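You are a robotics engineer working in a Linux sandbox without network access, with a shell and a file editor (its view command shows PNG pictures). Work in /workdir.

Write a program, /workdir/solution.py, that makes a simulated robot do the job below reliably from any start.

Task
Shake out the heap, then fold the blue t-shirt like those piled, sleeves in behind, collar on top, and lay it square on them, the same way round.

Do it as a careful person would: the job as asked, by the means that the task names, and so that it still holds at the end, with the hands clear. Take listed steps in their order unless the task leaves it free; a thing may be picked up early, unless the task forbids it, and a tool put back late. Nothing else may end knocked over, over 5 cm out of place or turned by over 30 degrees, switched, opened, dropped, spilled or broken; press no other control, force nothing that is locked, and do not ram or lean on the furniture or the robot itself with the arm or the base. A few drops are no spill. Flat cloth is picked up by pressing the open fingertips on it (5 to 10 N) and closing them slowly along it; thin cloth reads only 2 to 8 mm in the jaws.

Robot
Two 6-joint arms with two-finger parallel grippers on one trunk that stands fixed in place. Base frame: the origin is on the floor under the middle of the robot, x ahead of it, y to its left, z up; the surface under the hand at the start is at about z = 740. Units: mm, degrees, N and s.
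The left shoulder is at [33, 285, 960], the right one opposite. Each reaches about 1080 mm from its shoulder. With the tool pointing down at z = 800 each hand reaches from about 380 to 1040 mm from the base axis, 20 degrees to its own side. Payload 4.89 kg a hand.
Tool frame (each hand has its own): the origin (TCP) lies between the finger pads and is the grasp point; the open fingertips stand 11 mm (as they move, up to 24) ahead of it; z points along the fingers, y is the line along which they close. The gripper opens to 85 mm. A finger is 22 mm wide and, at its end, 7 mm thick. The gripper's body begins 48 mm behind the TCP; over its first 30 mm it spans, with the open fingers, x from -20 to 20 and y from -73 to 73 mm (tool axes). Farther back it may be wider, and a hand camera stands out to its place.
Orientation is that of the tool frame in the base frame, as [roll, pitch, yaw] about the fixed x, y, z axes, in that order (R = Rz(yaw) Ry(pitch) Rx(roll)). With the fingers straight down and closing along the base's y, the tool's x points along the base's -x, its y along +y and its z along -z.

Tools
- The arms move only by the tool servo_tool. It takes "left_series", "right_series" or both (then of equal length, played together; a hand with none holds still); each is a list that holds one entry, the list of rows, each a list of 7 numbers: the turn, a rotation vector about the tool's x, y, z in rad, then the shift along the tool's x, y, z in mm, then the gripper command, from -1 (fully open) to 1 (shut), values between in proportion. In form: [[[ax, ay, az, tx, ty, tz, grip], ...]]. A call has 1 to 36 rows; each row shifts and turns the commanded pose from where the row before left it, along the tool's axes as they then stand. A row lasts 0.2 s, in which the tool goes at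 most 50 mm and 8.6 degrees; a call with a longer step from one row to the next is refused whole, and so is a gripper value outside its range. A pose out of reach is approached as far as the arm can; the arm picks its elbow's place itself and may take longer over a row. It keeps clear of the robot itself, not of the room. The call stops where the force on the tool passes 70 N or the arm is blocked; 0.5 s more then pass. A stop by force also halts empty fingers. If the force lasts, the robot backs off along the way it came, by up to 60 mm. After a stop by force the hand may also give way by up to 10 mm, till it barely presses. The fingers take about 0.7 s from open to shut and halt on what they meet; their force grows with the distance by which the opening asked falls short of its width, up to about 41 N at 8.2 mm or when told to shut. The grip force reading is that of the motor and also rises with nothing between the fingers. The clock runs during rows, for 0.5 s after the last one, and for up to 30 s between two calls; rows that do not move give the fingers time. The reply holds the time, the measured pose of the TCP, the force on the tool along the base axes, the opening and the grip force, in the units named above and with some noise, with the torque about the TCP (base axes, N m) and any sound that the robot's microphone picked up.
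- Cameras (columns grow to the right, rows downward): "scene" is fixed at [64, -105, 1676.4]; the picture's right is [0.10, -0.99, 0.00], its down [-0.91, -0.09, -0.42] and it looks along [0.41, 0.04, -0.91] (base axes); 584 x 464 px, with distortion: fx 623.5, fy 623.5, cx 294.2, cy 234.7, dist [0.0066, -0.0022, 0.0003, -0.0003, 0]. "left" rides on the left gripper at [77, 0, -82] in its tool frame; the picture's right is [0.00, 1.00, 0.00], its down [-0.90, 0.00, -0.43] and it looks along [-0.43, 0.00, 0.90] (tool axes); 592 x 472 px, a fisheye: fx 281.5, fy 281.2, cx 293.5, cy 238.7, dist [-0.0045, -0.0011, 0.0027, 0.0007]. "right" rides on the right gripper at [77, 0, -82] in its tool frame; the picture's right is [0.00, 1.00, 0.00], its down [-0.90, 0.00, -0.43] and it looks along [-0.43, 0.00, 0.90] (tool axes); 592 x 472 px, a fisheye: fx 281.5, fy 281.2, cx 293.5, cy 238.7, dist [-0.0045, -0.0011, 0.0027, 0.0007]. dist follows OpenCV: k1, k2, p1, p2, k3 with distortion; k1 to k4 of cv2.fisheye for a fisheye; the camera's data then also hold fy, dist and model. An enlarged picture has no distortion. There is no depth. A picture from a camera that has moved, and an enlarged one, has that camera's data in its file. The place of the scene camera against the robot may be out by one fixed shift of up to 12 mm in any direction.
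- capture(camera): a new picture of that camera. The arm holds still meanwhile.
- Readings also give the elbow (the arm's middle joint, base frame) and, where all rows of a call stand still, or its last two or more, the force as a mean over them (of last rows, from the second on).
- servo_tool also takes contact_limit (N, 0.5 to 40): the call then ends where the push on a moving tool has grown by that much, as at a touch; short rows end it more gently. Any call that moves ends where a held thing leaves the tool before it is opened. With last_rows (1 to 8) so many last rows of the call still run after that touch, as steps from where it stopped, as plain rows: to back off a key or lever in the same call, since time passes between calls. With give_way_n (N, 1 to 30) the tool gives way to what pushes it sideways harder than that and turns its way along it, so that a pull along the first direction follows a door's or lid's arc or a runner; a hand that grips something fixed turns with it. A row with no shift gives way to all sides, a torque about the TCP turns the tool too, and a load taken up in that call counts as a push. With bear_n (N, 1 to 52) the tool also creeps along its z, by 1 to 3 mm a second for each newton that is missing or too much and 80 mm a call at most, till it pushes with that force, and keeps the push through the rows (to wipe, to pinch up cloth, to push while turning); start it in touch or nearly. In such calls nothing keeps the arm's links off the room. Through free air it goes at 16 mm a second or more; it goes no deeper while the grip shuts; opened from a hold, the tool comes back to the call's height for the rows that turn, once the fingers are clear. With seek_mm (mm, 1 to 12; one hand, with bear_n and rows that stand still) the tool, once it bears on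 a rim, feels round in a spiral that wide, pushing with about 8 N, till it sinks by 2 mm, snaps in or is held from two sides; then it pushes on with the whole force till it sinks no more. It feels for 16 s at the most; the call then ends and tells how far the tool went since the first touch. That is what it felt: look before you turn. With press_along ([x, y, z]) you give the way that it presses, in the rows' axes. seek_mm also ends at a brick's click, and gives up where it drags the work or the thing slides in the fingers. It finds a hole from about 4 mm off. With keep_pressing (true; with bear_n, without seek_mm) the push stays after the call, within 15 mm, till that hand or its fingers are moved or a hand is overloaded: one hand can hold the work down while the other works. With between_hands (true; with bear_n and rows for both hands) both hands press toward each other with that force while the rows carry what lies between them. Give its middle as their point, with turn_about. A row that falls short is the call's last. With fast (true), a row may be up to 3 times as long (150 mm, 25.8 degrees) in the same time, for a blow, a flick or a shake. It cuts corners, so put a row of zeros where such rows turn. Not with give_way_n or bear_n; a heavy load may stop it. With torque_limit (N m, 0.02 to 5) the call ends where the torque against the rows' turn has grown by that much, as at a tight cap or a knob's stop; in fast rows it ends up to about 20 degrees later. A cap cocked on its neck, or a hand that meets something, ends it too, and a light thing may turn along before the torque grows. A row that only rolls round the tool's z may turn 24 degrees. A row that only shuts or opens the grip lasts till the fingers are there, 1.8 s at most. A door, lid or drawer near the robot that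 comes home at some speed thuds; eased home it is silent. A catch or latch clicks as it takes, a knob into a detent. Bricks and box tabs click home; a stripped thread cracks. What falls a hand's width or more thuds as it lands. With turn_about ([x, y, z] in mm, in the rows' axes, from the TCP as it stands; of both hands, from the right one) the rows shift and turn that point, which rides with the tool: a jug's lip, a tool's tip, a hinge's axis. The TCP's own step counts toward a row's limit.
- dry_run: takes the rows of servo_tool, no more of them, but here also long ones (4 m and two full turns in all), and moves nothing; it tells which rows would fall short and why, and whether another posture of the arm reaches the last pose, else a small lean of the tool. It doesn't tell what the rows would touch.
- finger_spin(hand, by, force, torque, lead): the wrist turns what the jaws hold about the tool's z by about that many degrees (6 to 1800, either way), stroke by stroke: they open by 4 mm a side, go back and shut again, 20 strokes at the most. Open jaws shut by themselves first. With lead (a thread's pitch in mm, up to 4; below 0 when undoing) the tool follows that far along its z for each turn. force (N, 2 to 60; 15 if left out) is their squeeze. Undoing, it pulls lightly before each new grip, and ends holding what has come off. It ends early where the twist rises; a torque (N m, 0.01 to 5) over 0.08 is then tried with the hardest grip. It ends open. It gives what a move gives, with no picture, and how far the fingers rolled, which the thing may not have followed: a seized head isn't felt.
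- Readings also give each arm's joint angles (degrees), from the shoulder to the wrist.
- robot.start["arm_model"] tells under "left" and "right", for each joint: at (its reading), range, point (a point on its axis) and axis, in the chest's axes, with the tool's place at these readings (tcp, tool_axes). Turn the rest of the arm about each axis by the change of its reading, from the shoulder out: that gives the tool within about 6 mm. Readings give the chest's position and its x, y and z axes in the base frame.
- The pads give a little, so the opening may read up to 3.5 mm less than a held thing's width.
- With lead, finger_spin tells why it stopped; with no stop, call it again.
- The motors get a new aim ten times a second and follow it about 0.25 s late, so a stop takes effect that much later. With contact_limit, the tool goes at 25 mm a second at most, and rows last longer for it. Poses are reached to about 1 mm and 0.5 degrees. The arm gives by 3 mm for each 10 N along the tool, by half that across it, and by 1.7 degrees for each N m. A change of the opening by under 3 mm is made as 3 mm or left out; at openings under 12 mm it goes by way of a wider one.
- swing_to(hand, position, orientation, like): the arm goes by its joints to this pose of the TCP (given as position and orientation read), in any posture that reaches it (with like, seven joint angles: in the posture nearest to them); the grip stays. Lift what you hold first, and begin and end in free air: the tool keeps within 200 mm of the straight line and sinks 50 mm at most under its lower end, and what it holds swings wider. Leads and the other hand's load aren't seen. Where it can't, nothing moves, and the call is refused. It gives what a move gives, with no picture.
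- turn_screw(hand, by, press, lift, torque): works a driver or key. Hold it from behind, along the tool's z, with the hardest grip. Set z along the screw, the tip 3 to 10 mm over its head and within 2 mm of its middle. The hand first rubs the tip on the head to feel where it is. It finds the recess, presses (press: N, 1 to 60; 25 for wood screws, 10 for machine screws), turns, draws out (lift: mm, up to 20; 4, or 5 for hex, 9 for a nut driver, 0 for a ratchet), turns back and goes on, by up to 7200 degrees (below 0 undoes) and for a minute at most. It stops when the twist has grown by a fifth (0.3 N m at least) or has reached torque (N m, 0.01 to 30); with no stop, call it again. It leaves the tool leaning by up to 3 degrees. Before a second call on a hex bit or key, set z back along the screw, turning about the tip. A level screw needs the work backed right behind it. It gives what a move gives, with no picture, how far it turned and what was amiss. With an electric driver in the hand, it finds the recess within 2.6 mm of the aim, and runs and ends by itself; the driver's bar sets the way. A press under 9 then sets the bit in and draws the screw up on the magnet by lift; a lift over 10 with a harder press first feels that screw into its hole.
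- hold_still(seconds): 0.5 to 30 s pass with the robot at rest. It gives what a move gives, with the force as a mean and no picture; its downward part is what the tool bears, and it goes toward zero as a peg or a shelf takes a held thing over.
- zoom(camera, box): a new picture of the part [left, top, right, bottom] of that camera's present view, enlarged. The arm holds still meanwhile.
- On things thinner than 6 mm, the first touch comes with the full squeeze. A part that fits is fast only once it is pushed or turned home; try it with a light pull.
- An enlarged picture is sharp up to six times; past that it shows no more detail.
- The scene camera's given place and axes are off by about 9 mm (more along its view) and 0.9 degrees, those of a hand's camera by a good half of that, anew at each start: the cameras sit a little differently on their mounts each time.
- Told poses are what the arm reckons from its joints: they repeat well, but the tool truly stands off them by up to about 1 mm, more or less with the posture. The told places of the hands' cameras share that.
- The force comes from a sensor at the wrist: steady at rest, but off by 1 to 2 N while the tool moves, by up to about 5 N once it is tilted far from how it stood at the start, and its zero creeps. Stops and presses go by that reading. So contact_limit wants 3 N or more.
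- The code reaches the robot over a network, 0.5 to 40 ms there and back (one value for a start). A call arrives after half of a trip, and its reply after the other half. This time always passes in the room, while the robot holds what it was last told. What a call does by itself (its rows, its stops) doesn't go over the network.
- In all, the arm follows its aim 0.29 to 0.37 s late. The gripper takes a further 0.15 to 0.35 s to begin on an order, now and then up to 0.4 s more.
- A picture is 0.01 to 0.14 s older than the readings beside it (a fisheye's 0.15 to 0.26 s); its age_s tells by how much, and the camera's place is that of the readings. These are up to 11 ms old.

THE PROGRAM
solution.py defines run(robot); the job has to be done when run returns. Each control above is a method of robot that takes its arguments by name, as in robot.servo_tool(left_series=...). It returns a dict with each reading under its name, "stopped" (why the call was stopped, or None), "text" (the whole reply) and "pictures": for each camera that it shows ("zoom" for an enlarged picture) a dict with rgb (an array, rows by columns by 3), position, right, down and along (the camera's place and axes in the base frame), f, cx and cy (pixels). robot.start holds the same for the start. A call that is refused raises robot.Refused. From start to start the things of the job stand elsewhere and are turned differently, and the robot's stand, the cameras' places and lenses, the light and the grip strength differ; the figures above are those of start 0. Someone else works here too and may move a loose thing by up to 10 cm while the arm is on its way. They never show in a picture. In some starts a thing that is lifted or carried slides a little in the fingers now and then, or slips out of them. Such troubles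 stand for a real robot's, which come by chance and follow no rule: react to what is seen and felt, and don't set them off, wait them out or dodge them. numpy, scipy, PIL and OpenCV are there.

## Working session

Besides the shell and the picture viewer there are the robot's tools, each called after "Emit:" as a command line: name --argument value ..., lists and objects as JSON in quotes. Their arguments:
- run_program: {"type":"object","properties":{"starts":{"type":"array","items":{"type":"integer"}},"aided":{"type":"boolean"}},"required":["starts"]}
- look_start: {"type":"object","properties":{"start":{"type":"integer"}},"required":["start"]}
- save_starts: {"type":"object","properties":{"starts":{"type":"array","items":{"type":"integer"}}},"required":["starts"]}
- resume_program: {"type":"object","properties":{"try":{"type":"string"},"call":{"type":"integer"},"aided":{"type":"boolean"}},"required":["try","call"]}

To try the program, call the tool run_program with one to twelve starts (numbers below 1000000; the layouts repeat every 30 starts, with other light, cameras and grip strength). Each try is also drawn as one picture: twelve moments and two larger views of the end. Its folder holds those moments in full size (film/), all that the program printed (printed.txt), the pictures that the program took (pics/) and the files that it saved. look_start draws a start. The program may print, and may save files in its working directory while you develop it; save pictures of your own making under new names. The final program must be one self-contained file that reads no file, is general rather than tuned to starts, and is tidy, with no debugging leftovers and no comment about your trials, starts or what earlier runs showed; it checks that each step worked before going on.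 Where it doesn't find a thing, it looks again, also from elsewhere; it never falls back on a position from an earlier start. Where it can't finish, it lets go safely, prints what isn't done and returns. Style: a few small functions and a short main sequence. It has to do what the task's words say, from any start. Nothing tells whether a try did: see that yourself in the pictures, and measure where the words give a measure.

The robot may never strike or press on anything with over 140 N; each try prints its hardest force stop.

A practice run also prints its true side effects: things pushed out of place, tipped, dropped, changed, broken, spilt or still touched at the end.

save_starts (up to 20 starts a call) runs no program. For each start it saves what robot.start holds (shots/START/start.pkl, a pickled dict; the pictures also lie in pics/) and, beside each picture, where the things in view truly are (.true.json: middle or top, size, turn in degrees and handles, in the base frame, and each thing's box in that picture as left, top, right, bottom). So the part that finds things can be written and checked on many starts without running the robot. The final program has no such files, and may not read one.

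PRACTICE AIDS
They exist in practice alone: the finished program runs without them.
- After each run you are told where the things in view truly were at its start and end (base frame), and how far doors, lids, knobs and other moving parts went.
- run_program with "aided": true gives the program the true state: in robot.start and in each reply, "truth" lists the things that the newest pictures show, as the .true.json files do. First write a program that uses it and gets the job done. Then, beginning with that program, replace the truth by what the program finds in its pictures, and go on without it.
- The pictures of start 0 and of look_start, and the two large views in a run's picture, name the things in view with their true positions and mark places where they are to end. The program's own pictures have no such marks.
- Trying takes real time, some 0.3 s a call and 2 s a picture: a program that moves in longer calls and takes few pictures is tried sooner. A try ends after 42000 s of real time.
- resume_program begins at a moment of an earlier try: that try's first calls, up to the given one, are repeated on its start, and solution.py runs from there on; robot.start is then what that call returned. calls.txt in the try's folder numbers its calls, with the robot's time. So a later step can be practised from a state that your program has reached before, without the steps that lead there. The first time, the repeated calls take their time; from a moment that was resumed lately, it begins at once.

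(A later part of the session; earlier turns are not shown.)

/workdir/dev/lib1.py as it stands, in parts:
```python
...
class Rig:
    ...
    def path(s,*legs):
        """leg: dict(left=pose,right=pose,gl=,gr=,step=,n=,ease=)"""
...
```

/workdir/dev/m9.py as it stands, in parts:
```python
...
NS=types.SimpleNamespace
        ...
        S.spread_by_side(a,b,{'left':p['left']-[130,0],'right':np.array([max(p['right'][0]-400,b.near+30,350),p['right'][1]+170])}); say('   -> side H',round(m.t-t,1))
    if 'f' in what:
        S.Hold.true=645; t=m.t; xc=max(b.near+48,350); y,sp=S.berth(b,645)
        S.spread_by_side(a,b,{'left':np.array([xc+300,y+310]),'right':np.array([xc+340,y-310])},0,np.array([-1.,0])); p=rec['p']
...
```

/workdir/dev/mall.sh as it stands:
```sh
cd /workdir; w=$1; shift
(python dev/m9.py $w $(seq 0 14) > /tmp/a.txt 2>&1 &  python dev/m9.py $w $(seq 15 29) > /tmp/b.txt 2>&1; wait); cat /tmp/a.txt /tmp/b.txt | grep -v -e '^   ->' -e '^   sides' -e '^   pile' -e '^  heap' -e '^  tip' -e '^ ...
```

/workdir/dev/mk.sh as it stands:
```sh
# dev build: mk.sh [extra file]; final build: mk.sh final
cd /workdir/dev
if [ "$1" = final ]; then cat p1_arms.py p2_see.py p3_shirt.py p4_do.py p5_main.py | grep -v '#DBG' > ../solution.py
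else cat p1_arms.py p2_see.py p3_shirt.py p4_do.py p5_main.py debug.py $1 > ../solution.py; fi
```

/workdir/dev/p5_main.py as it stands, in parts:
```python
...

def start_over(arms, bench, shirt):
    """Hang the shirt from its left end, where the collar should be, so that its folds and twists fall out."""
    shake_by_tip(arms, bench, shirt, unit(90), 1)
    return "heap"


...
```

```bash
cd /workdir; python - <<'E'
import re
s=open('dev/m9.py').read()
if 'start_over' not in s:
    s=s.replace("    if 'f' in what:\n","    if 's' in what:\n        for xy in (np.array([max(b.near+230,450),b.left-50]),np.array([min(b.far-150,850),b.left-60]),np.array([max(b.near+60,380),b.left-150])):\n            S.start_over(a,b,NS(tip=lambda h,sc:xy,points=np.array([[xy[0]+30,pl+350]])))\n    if 'f' in what:\n")
    open('dev/m9.py','w').write(s)
E
sh dev/mk.sh; time sh dev/mall.sh s; python - <<'E'
import glob,os,re,collections
R=collections.defaultdict(list)
for r in sorted(glob.glob('/workdir/runs/0*')):
    try: t=float(open(r+'/calls.txt').read().split('\n')[-2].split()[1])
    except Exception: continue
    R[os.path.basename(r)[:3]].append((round(t),os.path.getmtime(r+'/printed.txt')))
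import time
prev=None
for k,v in R.items():
    if k>='026': print(k,len(v),'prev end',time.strftime('%H:%M',time.gmtime(prev)),[(a,time.strftime('%H:%M',time.gmtime(b))) for a,b in sorted(v,key=lambda x:x[1])])
    prev=max(b for a,b in v)
E
ls -l --time-style=full-iso dev/bak028/p5* dev/bak030/p5* dev/bak031/p5*
```

```text
026 1 prev end 13:44 [(199, '13:46')]
027 1 prev end 13:46 [(206, '14:24')]
028 1 prev end 14:24 [(209, '14:59')]
029 6 prev end 14:59 [(45, '15:42'), (49, '15:42'), (50, '15:42'), (50, '15:42'), (50, '15:42'), (51, '15:42')]
030 6 prev end 15:42 [(215, '17:34'), (218, '17:35'), (232, '17:42'), (241, '17:43'), (274, '17:50'), (259, '17:54')]
031 6 prev end 17:54 [(214, '19:59'), (209, '20:00'), (217, '20:01'), (201, '20:03'), (232, '20:11'), (254, '20:17')]
032 1 prev end 20:17 [(217, '20:44')]
033 1 prev end 20:44 [(200, '22:56')]
034 1 prev end 22:56 [(208, '23:17')]
035 1 prev end 23:17 [(207, '23:42')]
036 1 prev end 23:42 [(208, '00:05')]
037 1 prev end 00:05 [(206, '01:28')]
038 1 prev end 01:28 [(207, '01:53')]
039 6 prev end 01:53 [(226, '04:03'), (228, '04:09'), (238, '04:09'), (245, '04:17'), (386, '05:09'), (380, '05:12')]
040 6 prev end 05:12 [(211, '07:32'), (210, '07:36'), (252, '07:50'), (491, '09:22'), (585, '09:49'), (604, '09:58')]
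-rw-r--r-- 1 agent agent 6539 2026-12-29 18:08:13.081305324 +0000 dev/bak030/p5_main.py
-rw-r--r-- 1 agent agent 6676 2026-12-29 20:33:36.180866086 +0000 dev/bak031/p5_main.py
real	0m15.976s
user	0m30.636s
sys	0m0.250s
ls: cannot access 'dev/bak028/p5*': No such file or directory
```

```bash
cd /workdir; sh dev/mk.sh; timeout 100 python dev/t13.py '031*' 2>&1 | tail -15 | cut -c1-200; sh dev/mk.sh final; python dev/lint.py | grep -v 'unused local'; python -c "import solution; print('ok', solution.STEPS)"; cp solution.py dev/sol_041.py; mkdir -p dev/bak041; cp dev/p[1-5]_*.py dev/bak041; md5sum solution.py; grep -c DBG solution.py; python - <<'E'
import glob,os,re,collections,time
R=collections.defaultdict(list)
for r in sorted(glob.glob('/workdir/runs/0*')):
    try: t=float(open(r+'/calls.txt').read().split('\n')[-2].split()[1])
    except Exception: continue
    R[os.path.basename(r)[:3]].append((round(t),os.path.getmtime(r+'/printed.txt')))
prev=0
for k,v in R.items():
    if len(v)>1 and k<'030': print(k,len(v),'prev end',time.strftime('%H:%M',time.gmtime(prev)),[(a,time.strftime('%H:%M',time.gmtime(b))) for a,b in sorted(v,key=lambda x:x[1])])
    prev=max(b for a,b in v)
E
```

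```text
   = side
031_start80 59 ['side']    old: ['near side']
   -> spread_by_side [{'left': array([638., 441.]), 'right': array([ 613., -162.])}, 'int', array([-1., -0.])]
   = near side
031_start80 68 ['near side']    old: ['far side']
       crease [144.8 150.3] 4.51 by flank 143.66
   -> fold_far_side ['Flank', array([[ 317.6,  462.4],
       [ 311.4, -137.8]])]
   = far side
031_start80 75 ['far side']    old: ['half']
       strip [458.4 514.7] 88.88 len 670.38 w [276.3 278.5] bulge 9.58 skew 1.23 letters 0
       neat True
   -> fold_in_half ['Strip']
   = half
031_start80 85 ['half']    old: ['pile']
unused attrs set()
triple blanks []
ok 28
13d78eb85426dba896709df5bcece673  solution.py
0
005 6 prev end 13:57 [(5, '14:35'), (6, '14:36'), (6, '14:37'), (8, '14:37'), (8, '14:38'), (8, '14:39')]
006 12 prev end 14:39 [(25, '15:28'), (25, '15:31'), (37, '15:37'), (29, '15:37'), (31, '15:39'), (27, '15:39'), (38, '15:39'), (41, '15:40'), (35, '15:40'), (36, '15:41'), (40, '15:49'), (41, '15:52')]
007 10 prev end 15:52 [(6, '16:07'), (5, '16:07'), (5, '16:07'), (6, '16:07'), (5, '16:07'), (6, '16:07'), (6, '16:08'), (6, '16:08'), (7, '16:08'), (6, '16:08')]
008 10 prev end 16:08 [(5, '16:09'), (5, '16:09'), (5, '16:09'), (5, '16:09'), (5, '16:09'), (5, '16:09'), (8, '16:10'), (5, '16:10'), (5, '16:10'), (5, '16:10')]
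009 10 prev end 16:10 [(6, '16:11'), (7, '16:11'), (6, '16:11'), (5, '16:11'), (5, '16:11'), (5, '16:11'), (5, '16:11'), (5, '16:11'), (6, '16:11'), (8, '16:12')]
016 12 prev end 20:13 [(78, '23:13'), (78, '23:17'), (105, '23:37'), (137, '00:00'), (150, '00:14'), (154, '00:15'), (161, '00:21'), (216, '00:44'), (255, '01:04'), (260, '01:04'), (258, '01:12'), (264, '01:17')]
017 6 prev end 01:17 [(163, '05:14'), (213, '05:16'), (200, '05:24'), (224, '05:25'), (217, '05:25'), (216, '05:27')]
018 6 prev end 05:27 [(214, '07:48'), (224, '07:52'), (216, '07:52'), (222, '07:53'), (257, '08:03'), (263, '08:11')]
019 3 prev end 08:11 [(32, '08:26'), (30, '08:26'), (32, '08:26')]
020 3 prev end 08:26 [(28, '08:29'), (30, '08:29'), (32, '08:29')]
021 6 prev end 08:29 [(212, '10:26'), (230, '10:34'), (238, '10:35'), (234, '10:38'), (230, '10:39'), (243, '10:40')]
025 6 prev end 13:05 [(18, '13:41'), (19, '13:42'), (22, '13:42'), (24, '13:42'), (14, '13:42'), (15, '13:44')]
029 6 prev end 14:59 [(45, '15:42'), (49, '15:42'), (50, '15:42'), (50, '15:42'), (50, '15:42'), (51, '15:42')]
```

Emit:
run_program --starts '[150,152,159,164,172]' --aided false

```text
start 150: the program ran to its end; ended at 233 s after 119 calls; force stops 0; side effects: none; picture: runs/041_start150/film.png
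truly, at the start (base frame, mm): blue works t-shirt middle [366.0, 9.0, 786.0], its own corners (two of the hem, then the upper outer ends) [[461.0, -40.0, 742.0], [431.0, -19.0, 741.0], [466.0, 42.0, 770.0], [464.0, 28.0, 744.0]], the middle of its top edge [309.0, 35.0, 819.0], 13% lying open; folded blue t-shirt middle [497.0, -412.0, 777.0], turned -73.0 degrees; folded blue t-shirt middle [508.0, -404.0, 757.0], turned -75.0 degrees; shirt board middle [492.0, -410.0, 744.0], turned -74.0 degrees
truly, at the end (base frame, mm): blue works t-shirt middle [467.0, -417.0, 800.0], its own corners (two of the hem, then the upper outer ends) [[595.0, -316.0, 797.0], [600.0, -471.0, 803.0], [475.0, -347.0, 806.0], [508.0, -464.0, 806.0]], the middle of its top edge [636.0, -349.0, 789.0], 28% lying open
Folded to 368 by 285 mm, hem 67 mm below the collar.
On the pile it is turned by 6 degrees and ends 9 mm before the far edge.
Steps: survey, heap, tip, ends, ends, side, side, near side, far side, half, pile
The shirt lies folded on the pile.

start 152: the program ran to its end; ended at 223 s after 107 calls; force stops 0; side effects: none; picture: runs/041_start152/film.png
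truly, at the start (base frame, mm): blue works t-shirt middle [654.0, -13.0, 786.0], its own corners (two of the hem, then the upper outer ends) [[743.0, -73.0, 742.0], [715.0, -49.0, 741.0], [757.0, 8.0, 770.0], [754.0, -6.0, 744.0]], the middle of its top edge [601.0, 20.0, 818.0], 12% lying open
truly, at the end (base frame, mm): blue works t-shirt middle [764.0, -370.0, 800.0], its own corners (two of the hem, then the upper outer ends) [[882.0, -253.0, 797.0], [889.0, -365.0, 798.0], [771.0, -300.0, 803.0], [816.0, -403.0, 798.0]], the middle of its top edge [936.0, -336.0, 789.0], 27% lying open
Folded to 375 by 279 mm, hem 82 mm below the collar.
On the pile it is turned by 3 degrees and ends -2 mm before the far edge.
Steps: survey, heap, tip, ends, side, side, near side, far side, half, pile
The shirt lies folded on the pile.

start 159: the program ran to its end; ended at 217 s after 108 calls; force stops 0; side effects: none; picture: runs/041_start159/film.png
truly, at the start (base frame, mm): blue works t-shirt middle [538.0, 156.0, 786.0], its own corners (two of the hem, then the upper outer ends) [[614.0, 81.0, 742.0], [591.0, 109.0, 741.0], [643.0, 157.0, 770.0], [637.0, 144.0, 744.0]], the middle of its top edge [492.0, 198.0, 819.0], 12% lying open; folded blue t-shirt middle [652.0, -205.0, 777.0], turned -88.0 degrees; folded blue t-shirt middle [669.0, -199.0, 757.0], turned -91.0 degrees; shirt board middle [648.0, -201.0, 744.0], turned -89.0 degrees
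truly, at the end (base frame, mm): blue works t-shirt middle [634.0, -207.0, 799.0], its own corners (two of the hem, then the upper outer ends) [[776.0, -159.0, 797.0], [772.0, -231.0, 796.0], [665.0, -135.0, 810.0], [689.0, -270.0, 797.0]], the middle of its top edge [807.0, -190.0, 789.0], 27% lying open
Folded to 366 by 282 mm, hem 73 mm below the collar.
On the pile it is turned by 5 degrees and ends 1 mm before the far edge.
Steps: survey, heap, tip, ends, side, side, near side, far side, half, pile
The shirt lies folded on the pile.

start 164: the program ran to its end; ended at 658 s after 295 calls; force stops 0; side effects: none; picture: runs/041_start164/film.png
truly, at the start (base frame, mm): blue works t-shirt middle [676.0, 209.0, 786.0], its own corners (two of the hem, then the upper outer ends) [[778.0, 177.0, 742.0], [745.0, 192.0, 741.0], [769.0, 258.0, 770.0], [769.0, 244.0, 744.0]], the middle of its top edge [616.0, 225.0, 819.0], 13% lying open
truly, at the end (base frame, mm): blue works t-shirt middle [821.0, 502.0, 750.0], its own corners (two of the hem, then the upper outer ends) [[586.0, 300.0, 742.0], [848.0, 110.0, 746.0], [698.0, 515.0, 742.0], [712.0, 755.0, 744.0]], the middle of its top edge [923.0, 749.0, 742.0], 54% lying open
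Folded to 369 by 289 mm, hem 70 mm below the collar.
Looking again: the pinch took too little cloth
Folded to 359 by 289 mm, hem 65 mm below the collar.
Looking again: the pinch took too little cloth
Steps: survey, heap, tip, ends, side, side, side, heap, tip, ends, side, near side, far side, near side, far side, half, trouble, heap, heap, tip, ends, side, tip, ends, side, heap, tip, ends
Not done: the shirt is not folded and laid on the pile.

start 172: the program ran to its end; ended at 214 s after 111 calls; force stops 0; side effects: none; picture: runs/041_start172/film.png
truly, at the start (base frame, mm): blue works t-shirt middle [480.0, -94.0, 786.0], its own corners (two of the hem, then the upper outer ends) [[570.0, -152.0, 742.0], [542.0, -129.0, 741.0], [583.0, -71.0, 770.0], [580.0, -85.0, 744.0]], the middle of its top edge [427.0, -62.0, 819.0], 13% lying open; folded blue t-shirt middle [602.0, -405.0, 777.0], turned -71.0 degrees; folded blue t-shirt middle [612.0, -399.0, 757.0], turned -74.0 degrees; shirt board middle [596.0, -403.0, 744.0], turned -72.0 degrees
truly, at the end (base frame, mm): blue works t-shirt middle [584.0, -409.0, 799.0], its own corners (two of the hem, then the upper outer ends) [[681.0, -301.0, 801.0], [710.0, -428.0, 798.0], [611.0, -334.0, 811.0], [642.0, -438.0, 805.0]], the middle of its top edge [752.0, -359.0, 789.0], 28% lying open
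Folded to 372 by 281 mm, hem 89 mm below the collar.
On the pile it is turned by -1 degrees and ends -3 mm before the far edge.
Steps: survey, heap, tip, ends, side, side, near side, far side, half, pile
The shirt lies folded on the pile.
```

```bash
cd /workdir; md5sum solution.py dev/sol_041.py; for r in runs/041*; do echo $r; ls -l --time-style=full-iso $r/printed.txt; done; cat dev/t29.py; cat dev/fr.py; python dev/t29.py 041_start150 041_start152 041_start159 041_start172
```

```text
13d78eb85426dba896709df5bcece673  solution.py
13d78eb85426dba896709df5bcece673  dev/sol_041.py
runs/041_start150
-rw-r--r-- 1 agent agent 243 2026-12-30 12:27:35.227091190 +0000 runs/041_start150/printed.txt
runs/041_start152
-rw-r--r-- 1 agent agent 238 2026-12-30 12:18:25.507659694 +0000 runs/041_start152/printed.txt
runs/041_start159
-rw-r--r-- 1 agent agent 237 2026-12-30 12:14:39.779126014 +0000 runs/041_start159/printed.txt
runs/041_start164
-rw-r--r-- 1 agent agent 448 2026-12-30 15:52:06.634540094 +0000 runs/041_start164/printed.txt
runs/041_start172
-rw-r--r-- 1 agent agent 239 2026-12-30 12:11:54.999133414 +0000 runs/041_start172/printed.txt
import sys,os; sys.path[:0]=['/workdir','/workdir/dev']; os.chdir('/tmp/w')
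import solution as S, numpy as np, fr, cv2
from show import tile,label
from geo import project
from lay import LAY
L={v[0]:v for v in LAY.values()}
np.set_printoptions(precision=0,suppress=True)
def final(p,run,z=795,res=1.):
    _,_,px,py,ang=L[int(run.split('start')[1])%30]
    a=np.radians(ang); up=np.array([np.cos(a),np.sin(a)]); lf=np.array([-up[1],up[0]])
    U,V=np.meshgrid(np.arange(230,-230,-res),np.arange(190,-190,-res),indexing='ij')
    P=np.dstack([px+U*up[0]+V*lf[0],py+U*up[1]+V*lf[1],0*U+z]); u,v,_=project(p,P)
    im=cv2.remap(p['rgb'][:,:,::-1].copy(),u.astype('f4'),v.astype('f4'),cv2.INTER_CUBIC)
    f=lambda a,b:(int((190-b)/res),int((230-a)/res)); cv2.rectangle(im,f(186,143),f(-186,-143),(0,255,255),1)
    return label(im,run[-3:]+':'+str(p['n']))
if __name__=='__main__':
  ims=[]; S.note=lambda *a: print('   ',*[round(float(x),1) if isinstance(x,(float,np.floating)) else x for x in a])
  for run in sys.argv[1:]:
    b,P,looks,steps=fr.load(run); print(run)
    for k,ps in enumerate(looks):
        sh=S.loose_shirt(ps,b)
        if sh and 160000<sh.area<200000 and abs(sh.axis()[0][0])<0.5:
            st=S.Strip(sh)
            if st.widths.max()<330 and st.widths.min()>200: print(k,end=''); S.tell_strip(st)
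    for p,q in zip(P[7:],P[6:]):
        if p['cam']=='right' and np.linalg.norm(p['position'][:2]-b.pile.centre)<30:
            nxt=P[P.index(p)+1] if False else None
            im=final(p,run); t=S.Top(p,b.pile) if 1 else None
            if abs(t.short-0)>-1 and not (q['cam']=='right' and q['position'][1]>b.pile.left): ims.append(im)
            elif not any(x['n']==p['n']+1 and x['cam']=='left' for x in P): ims.append(im)
  tile(ims,5)
# looks of final-build tries:  fr.py res run[:from:to] ...
import sys,re,glob,json,os; sys.path[:0]=['/workdir','/workdir/dev']
import numpy as np, cv2, solution as S
from show import tile,label
from geo import ortho
S.note=lambda *a:0
def pics(run):
    out=[]
    for f in sorted(glob.glob(f'/workdir/runs/{run}/pics/*.png'))[3:]:
        p={k:(np.array(v) if isinstance(v,list) else v) for k,v in json.load(open(f[:-3]+'json')).items()}
        p['rgb']=cv2.imread(f)[:,:,::-1].copy(); p['n']=int(f.split('/')[-1][:3]); p['cam']=f.split('_')[-1][:-4]; out.append(p)
    return out
_c={}
def load(run):
    """bench, mount-corrected pictures, looks [(left,right)], steps"""
    if run in _c: return _c[run]
    P=pics(run); b=S.Bench(P[:2]); heap=S.Shirt(P[:2],b,S.TABLE+55).points.mean(0); mount={}
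    for h,(p,q),xy in(('left',P[2:4],heap),('right',P[4:6],b.pile.centre)):
        e=S.offset(S.plan([p],770.),S.plan([q],770.),xy)/2
        R=np.array([q['right'],q['down'],q['along']]); mount[h]=R@np.r_[e,0] if np.abs(e).max()<16 else np.zeros(3)
    for p in P[6:]: p['position']=p['position']+np.array([p['right'],p['down'],p['along']]).T@mount[p['cam']]
    b.pile=S.Pile(P[6],b.pile.centre)
    home=P[7]['position'],P[8]['position']
    looks=[(p,q) for p,q in zip(P[7:],P[8:]) if p['cam']=='left' and q['cam']=='right' and np.abs(p['position']-home[0]).max()<25 and np.abs(q['position']-home[1]).max()<25]
    txt=open(f'/workdir/runs/{run}/printed.txt').read(); steps=re.search('Steps: (.*)',txt)[1].split(', ')
    _c[run]=b,P,looks,steps; return _c[run]
def top(ps,xr,yr,z,res):
    acc=0;W=0
    for d in ps:
        im,ok=ortho(d,z,xr,yr,res)
        X=xr[1]-np.arange(im.shape[0])*res; Y=yr[1]-np.arange(im.shape[1])*res; p=d['position']
        w=ok*(((X[:,None]-p[0])**2+(Y[None]-p[1])**2+(p[2]-z)**2)/500**2)**-12*np.where(im.max(2)<45,1e-6,1)+1e-30
        acc=acc+im[:,:,::-1]*w[...,None];W=W+w
    im=np.ascontiguousarray((acc/W[...,None]).astype('u1'))
    for x in range(-(-xr[0]//100)*100,xr[1],100):
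        cv2.putText(im,str(x),(0,int((xr[1]-x)/res)),0,.35,(255,255,255),1)
        for y in range(-(-yr[0]//100)*100,yr[1],100):
            u,v=(yr[1]-y)/res,(xr[1]-x)/res; cv2.drawMarker(im,(int(u),int(v)),(255,255,255),0,5); cv2.putText(im,str(y),(int(u)-10,im.shape[0]-3),0,.35,(255,255,255),1)
    return im
def view(b,ps,res):
    xr,yr=(int(b.far)-700,int(b.far)+20),(int(b.left)-880,int(b.left)+20)
    return top(ps,xr,yr,745,res),lambda p:(int((yr[1]-p[1])/res),int((xr[1]-p[0])/res))
if __name__=='__main__':
    res=float(sys.argv[1]); ims=[]
    for arg in sys.argv[2:]:
        run,*r=arg.split(':'); b,P,looks,steps=load(run); print(run,len(looks),len(steps),b.near,b.far,b.left,b.pile.left)
        for k,ps in list(enumerate(looks))[slice(*map(int,r)) if r else slice(1,None)]:
            im,_=view(b,ps,res); cv2.putText(im,f"{run[-3:]} {k} #{ps[0]['n']} {steps[k] if k<len(steps) else ''}",(45,20),0,0.55,(0,0,255),2); ims.append(im)
    tile(ims,int(1900/ims[0].shape[1]))
041_start150
8Traceback (most recent call last):
  File "/workdir/dev/t29.py", line 24, in <module>
    if st.widths.max()<330 and st.widths.min()>200: print(k,end=''); S.tell_strip(st)
                                                                     ^^^^^^^^^^^^
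AttributeError: module 'solution' has no attribute 'tell_strip'. Did you mean: 'fold_strip'?
```

View /workdir/runs/041_start164/film.png

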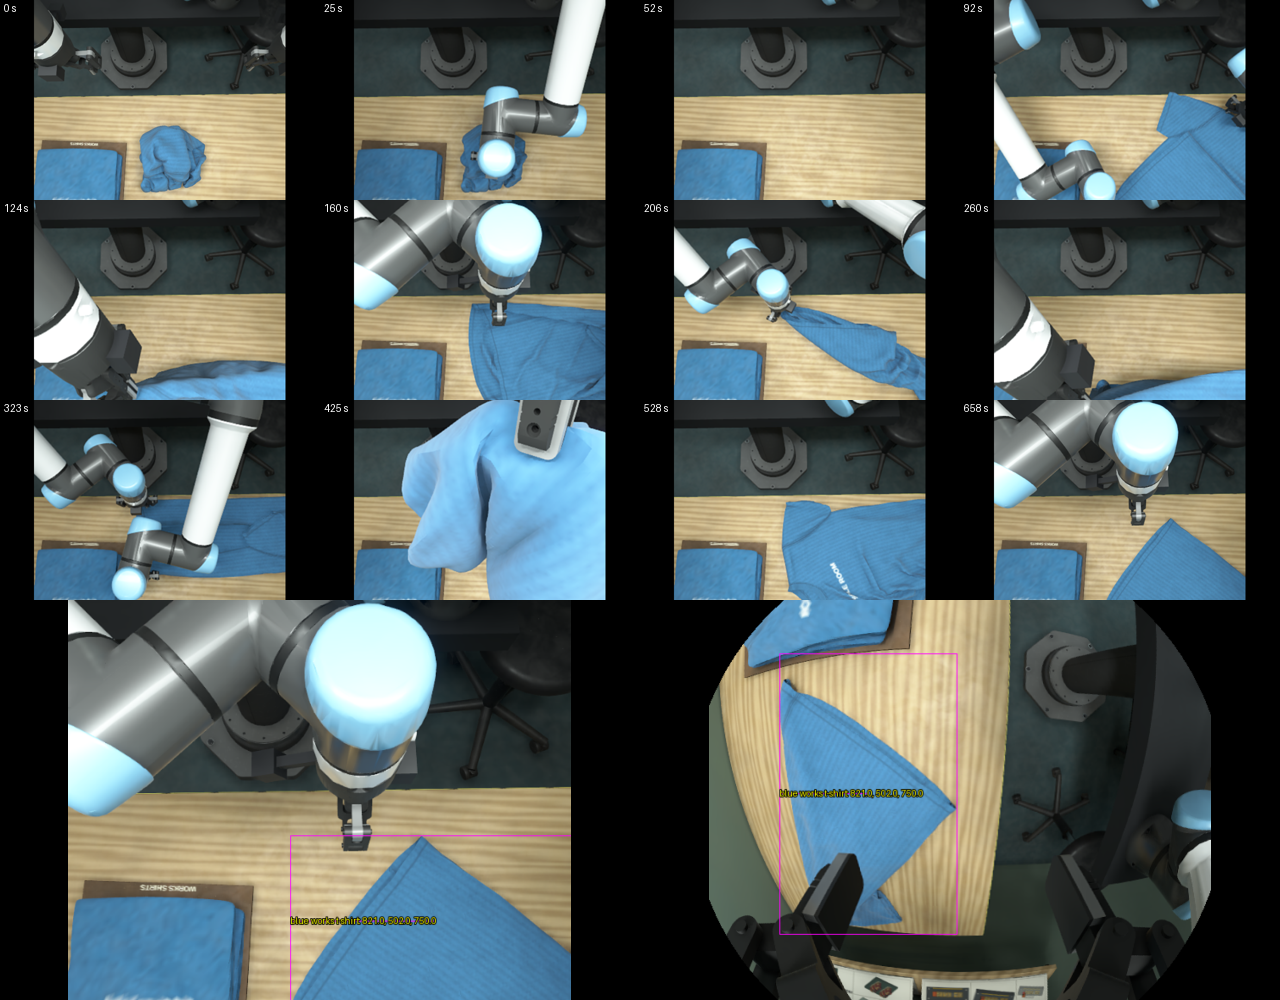

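```bash
cd /workdir; mkdir -p /tmp/w; python - <<'E'
import sys,runpy
sys.path[:0]=['/workdir','/workdir/dev']
import solution as S
S.tell_strip=lambda st:print(' strip',round(st.length),st.widths.round())
sys.argv=['t29.py','041_start150','041_start152','041_start159','041_start172']
runpy.run_path('/workdir/dev/t29.py',run_name='__main__')
E
md5sum solution.py; ls -l --time-style=full-iso out/m.png
```

```text
041_start150
8 strip 681 [266. 277.]
041_start152
7 strip 679 [276. 271.]
041_start159
7 strip 683 [273. 270.]
041_start172
7 strip 679 [280. 277.]
13d78eb85426dba896709df5bcece673  solution.py
-rw-r--r-- 1 agent agent 2549349 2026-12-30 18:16:24.646151273 +0000 out/m.png
```

View /workdir/out/m.png

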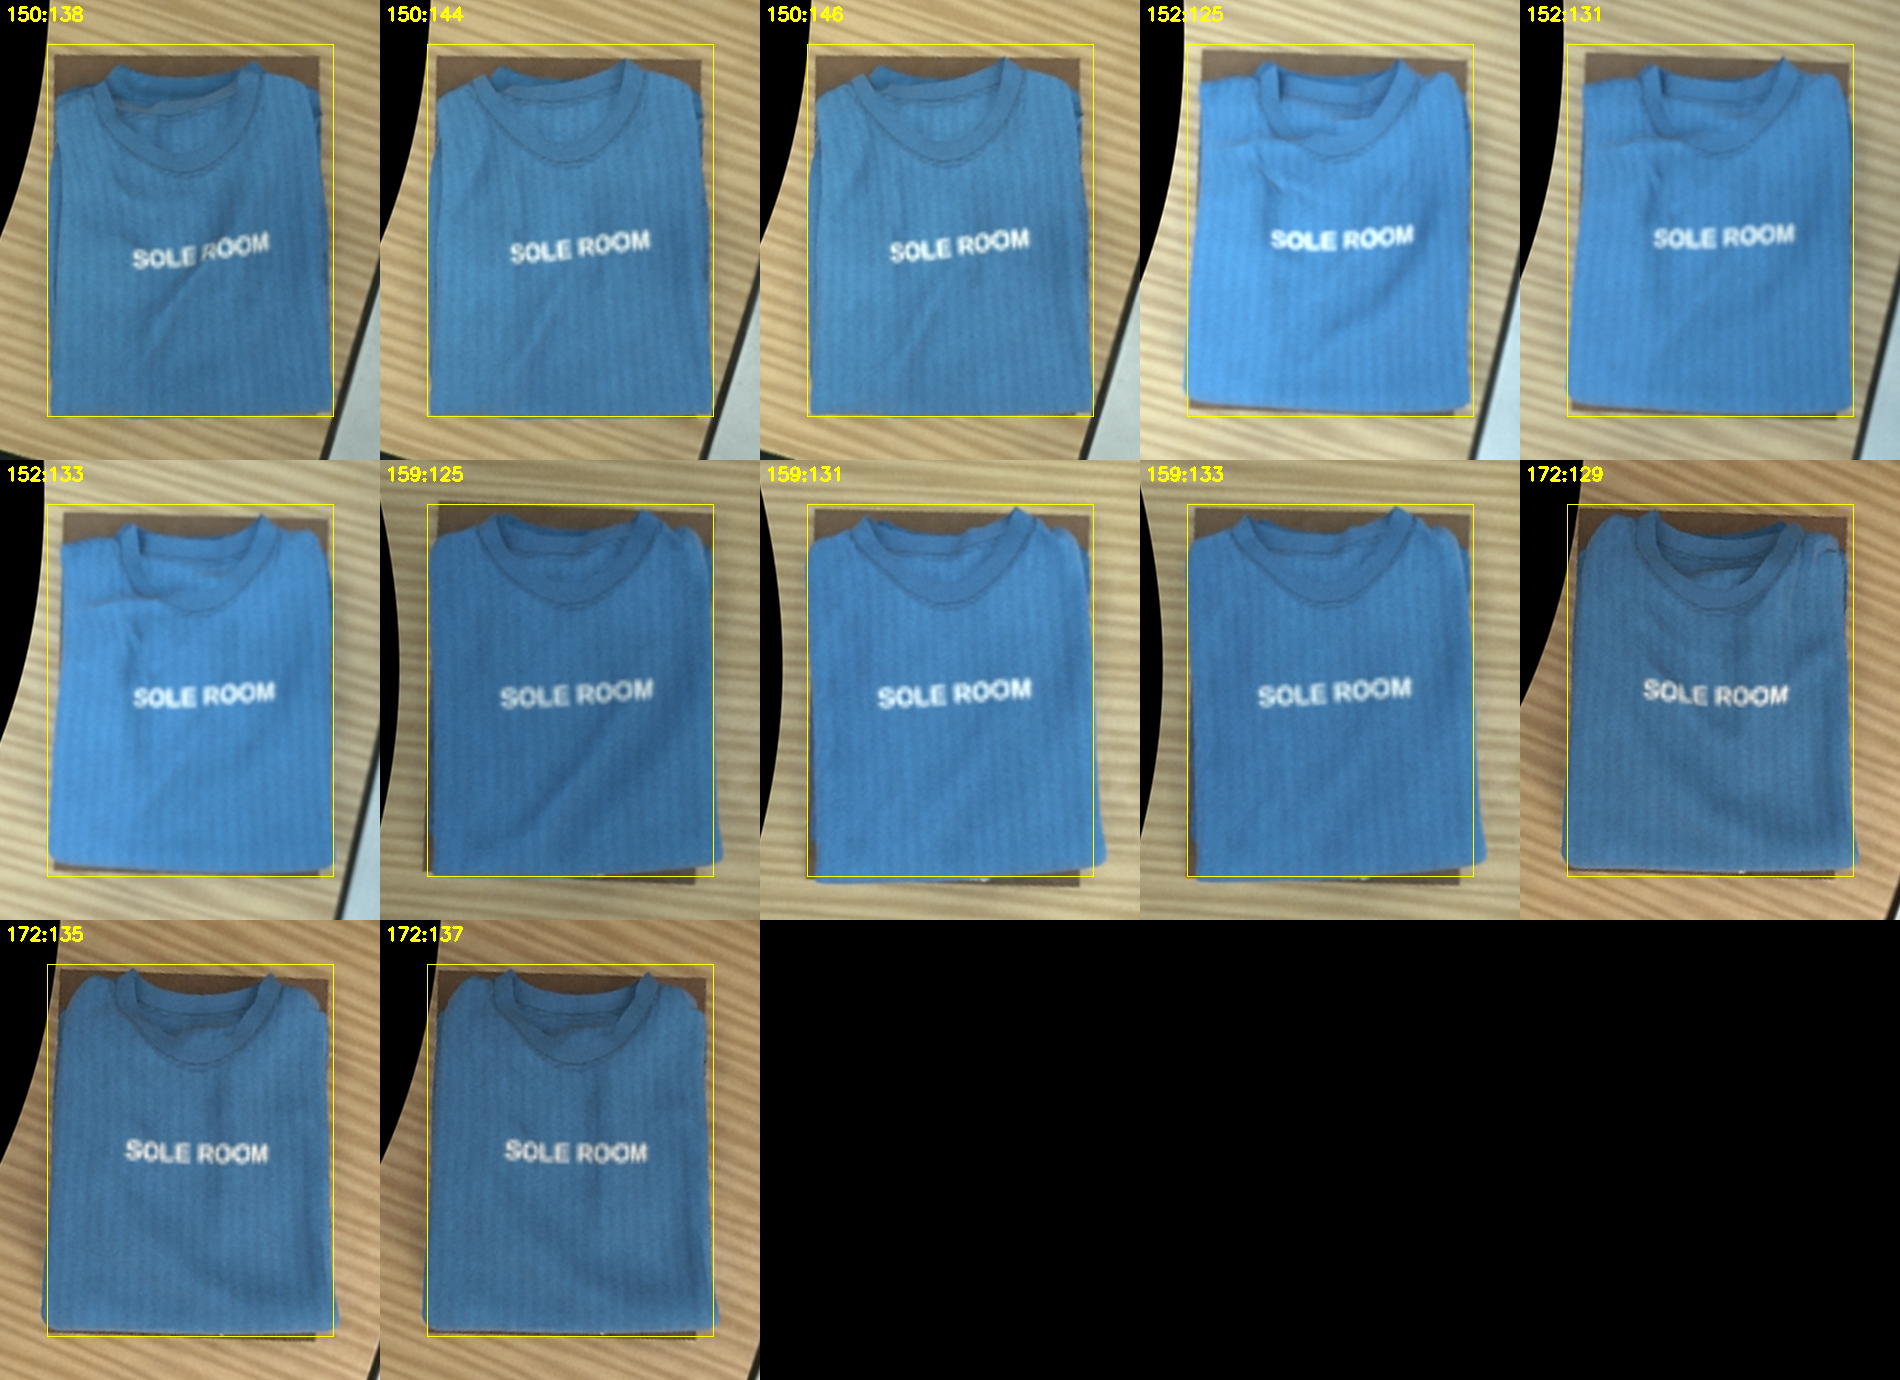

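```bash
cd /workdir; grep -v -e '^Steps' -e '^Folded' runs/040*/printed.txt | cut -c1-200; echo "slips:"; grep -il slip runs/040*/printed.txt runs/041*/printed.txt
```

```text
runs/040_start124/printed.txt:On the pile it is turned by -2 degrees and ends 3 mm before the far edge.
runs/040_start124/printed.txt:The shirt lies folded on the pile.
runs/040_start126/printed.txt:On the pile it is turned by 1 degrees and ends -1 mm before the far edge.
runs/040_start126/printed.txt:The shirt lies folded on the pile.
runs/040_start133/printed.txt:On the pile it is turned by 7 degrees and ends -14 mm before the far edge.
runs/040_start133/printed.txt:On the pile it is turned by -0 degrees and ends -9 mm before the far edge.
runs/040_start133/printed.txt:The shirt lies folded on the pile.
runs/040_start137/printed.txt:Looking again: stopped in row 8 (left hand): the force on the tool passed its limit at 70 N (the readings are from after the stop); the commanded pose is now the measured
runs/040_start137/printed.txt:Looking again: stopped in row 7 (left hand): the force on the tool passed its limit at 70 N (the readings are from after the stop); the commanded pose is now the measured
runs/040_start137/printed.txt:On the pile it is turned by 0 degrees and ends 12 mm before the far edge.
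runs/040_start137/printed.txt:The shirt lies folded on the pile.
runs/040_start138/printed.txt:Looking again: stopped in row 10 (left hand): the force on the tool passed its limit at 70 N (the readings are from after the stop); the commanded pose is now the measure
runs/040_start138/printed.txt:Not done: the shirt is not folded and laid on the pile.
runs/040_start147/printed.txt:On the pile it is turned by 2 degrees and ends 8 mm before the far edge.
runs/040_start147/printed.txt:The shirt lies folded on the pile.
slips:
```

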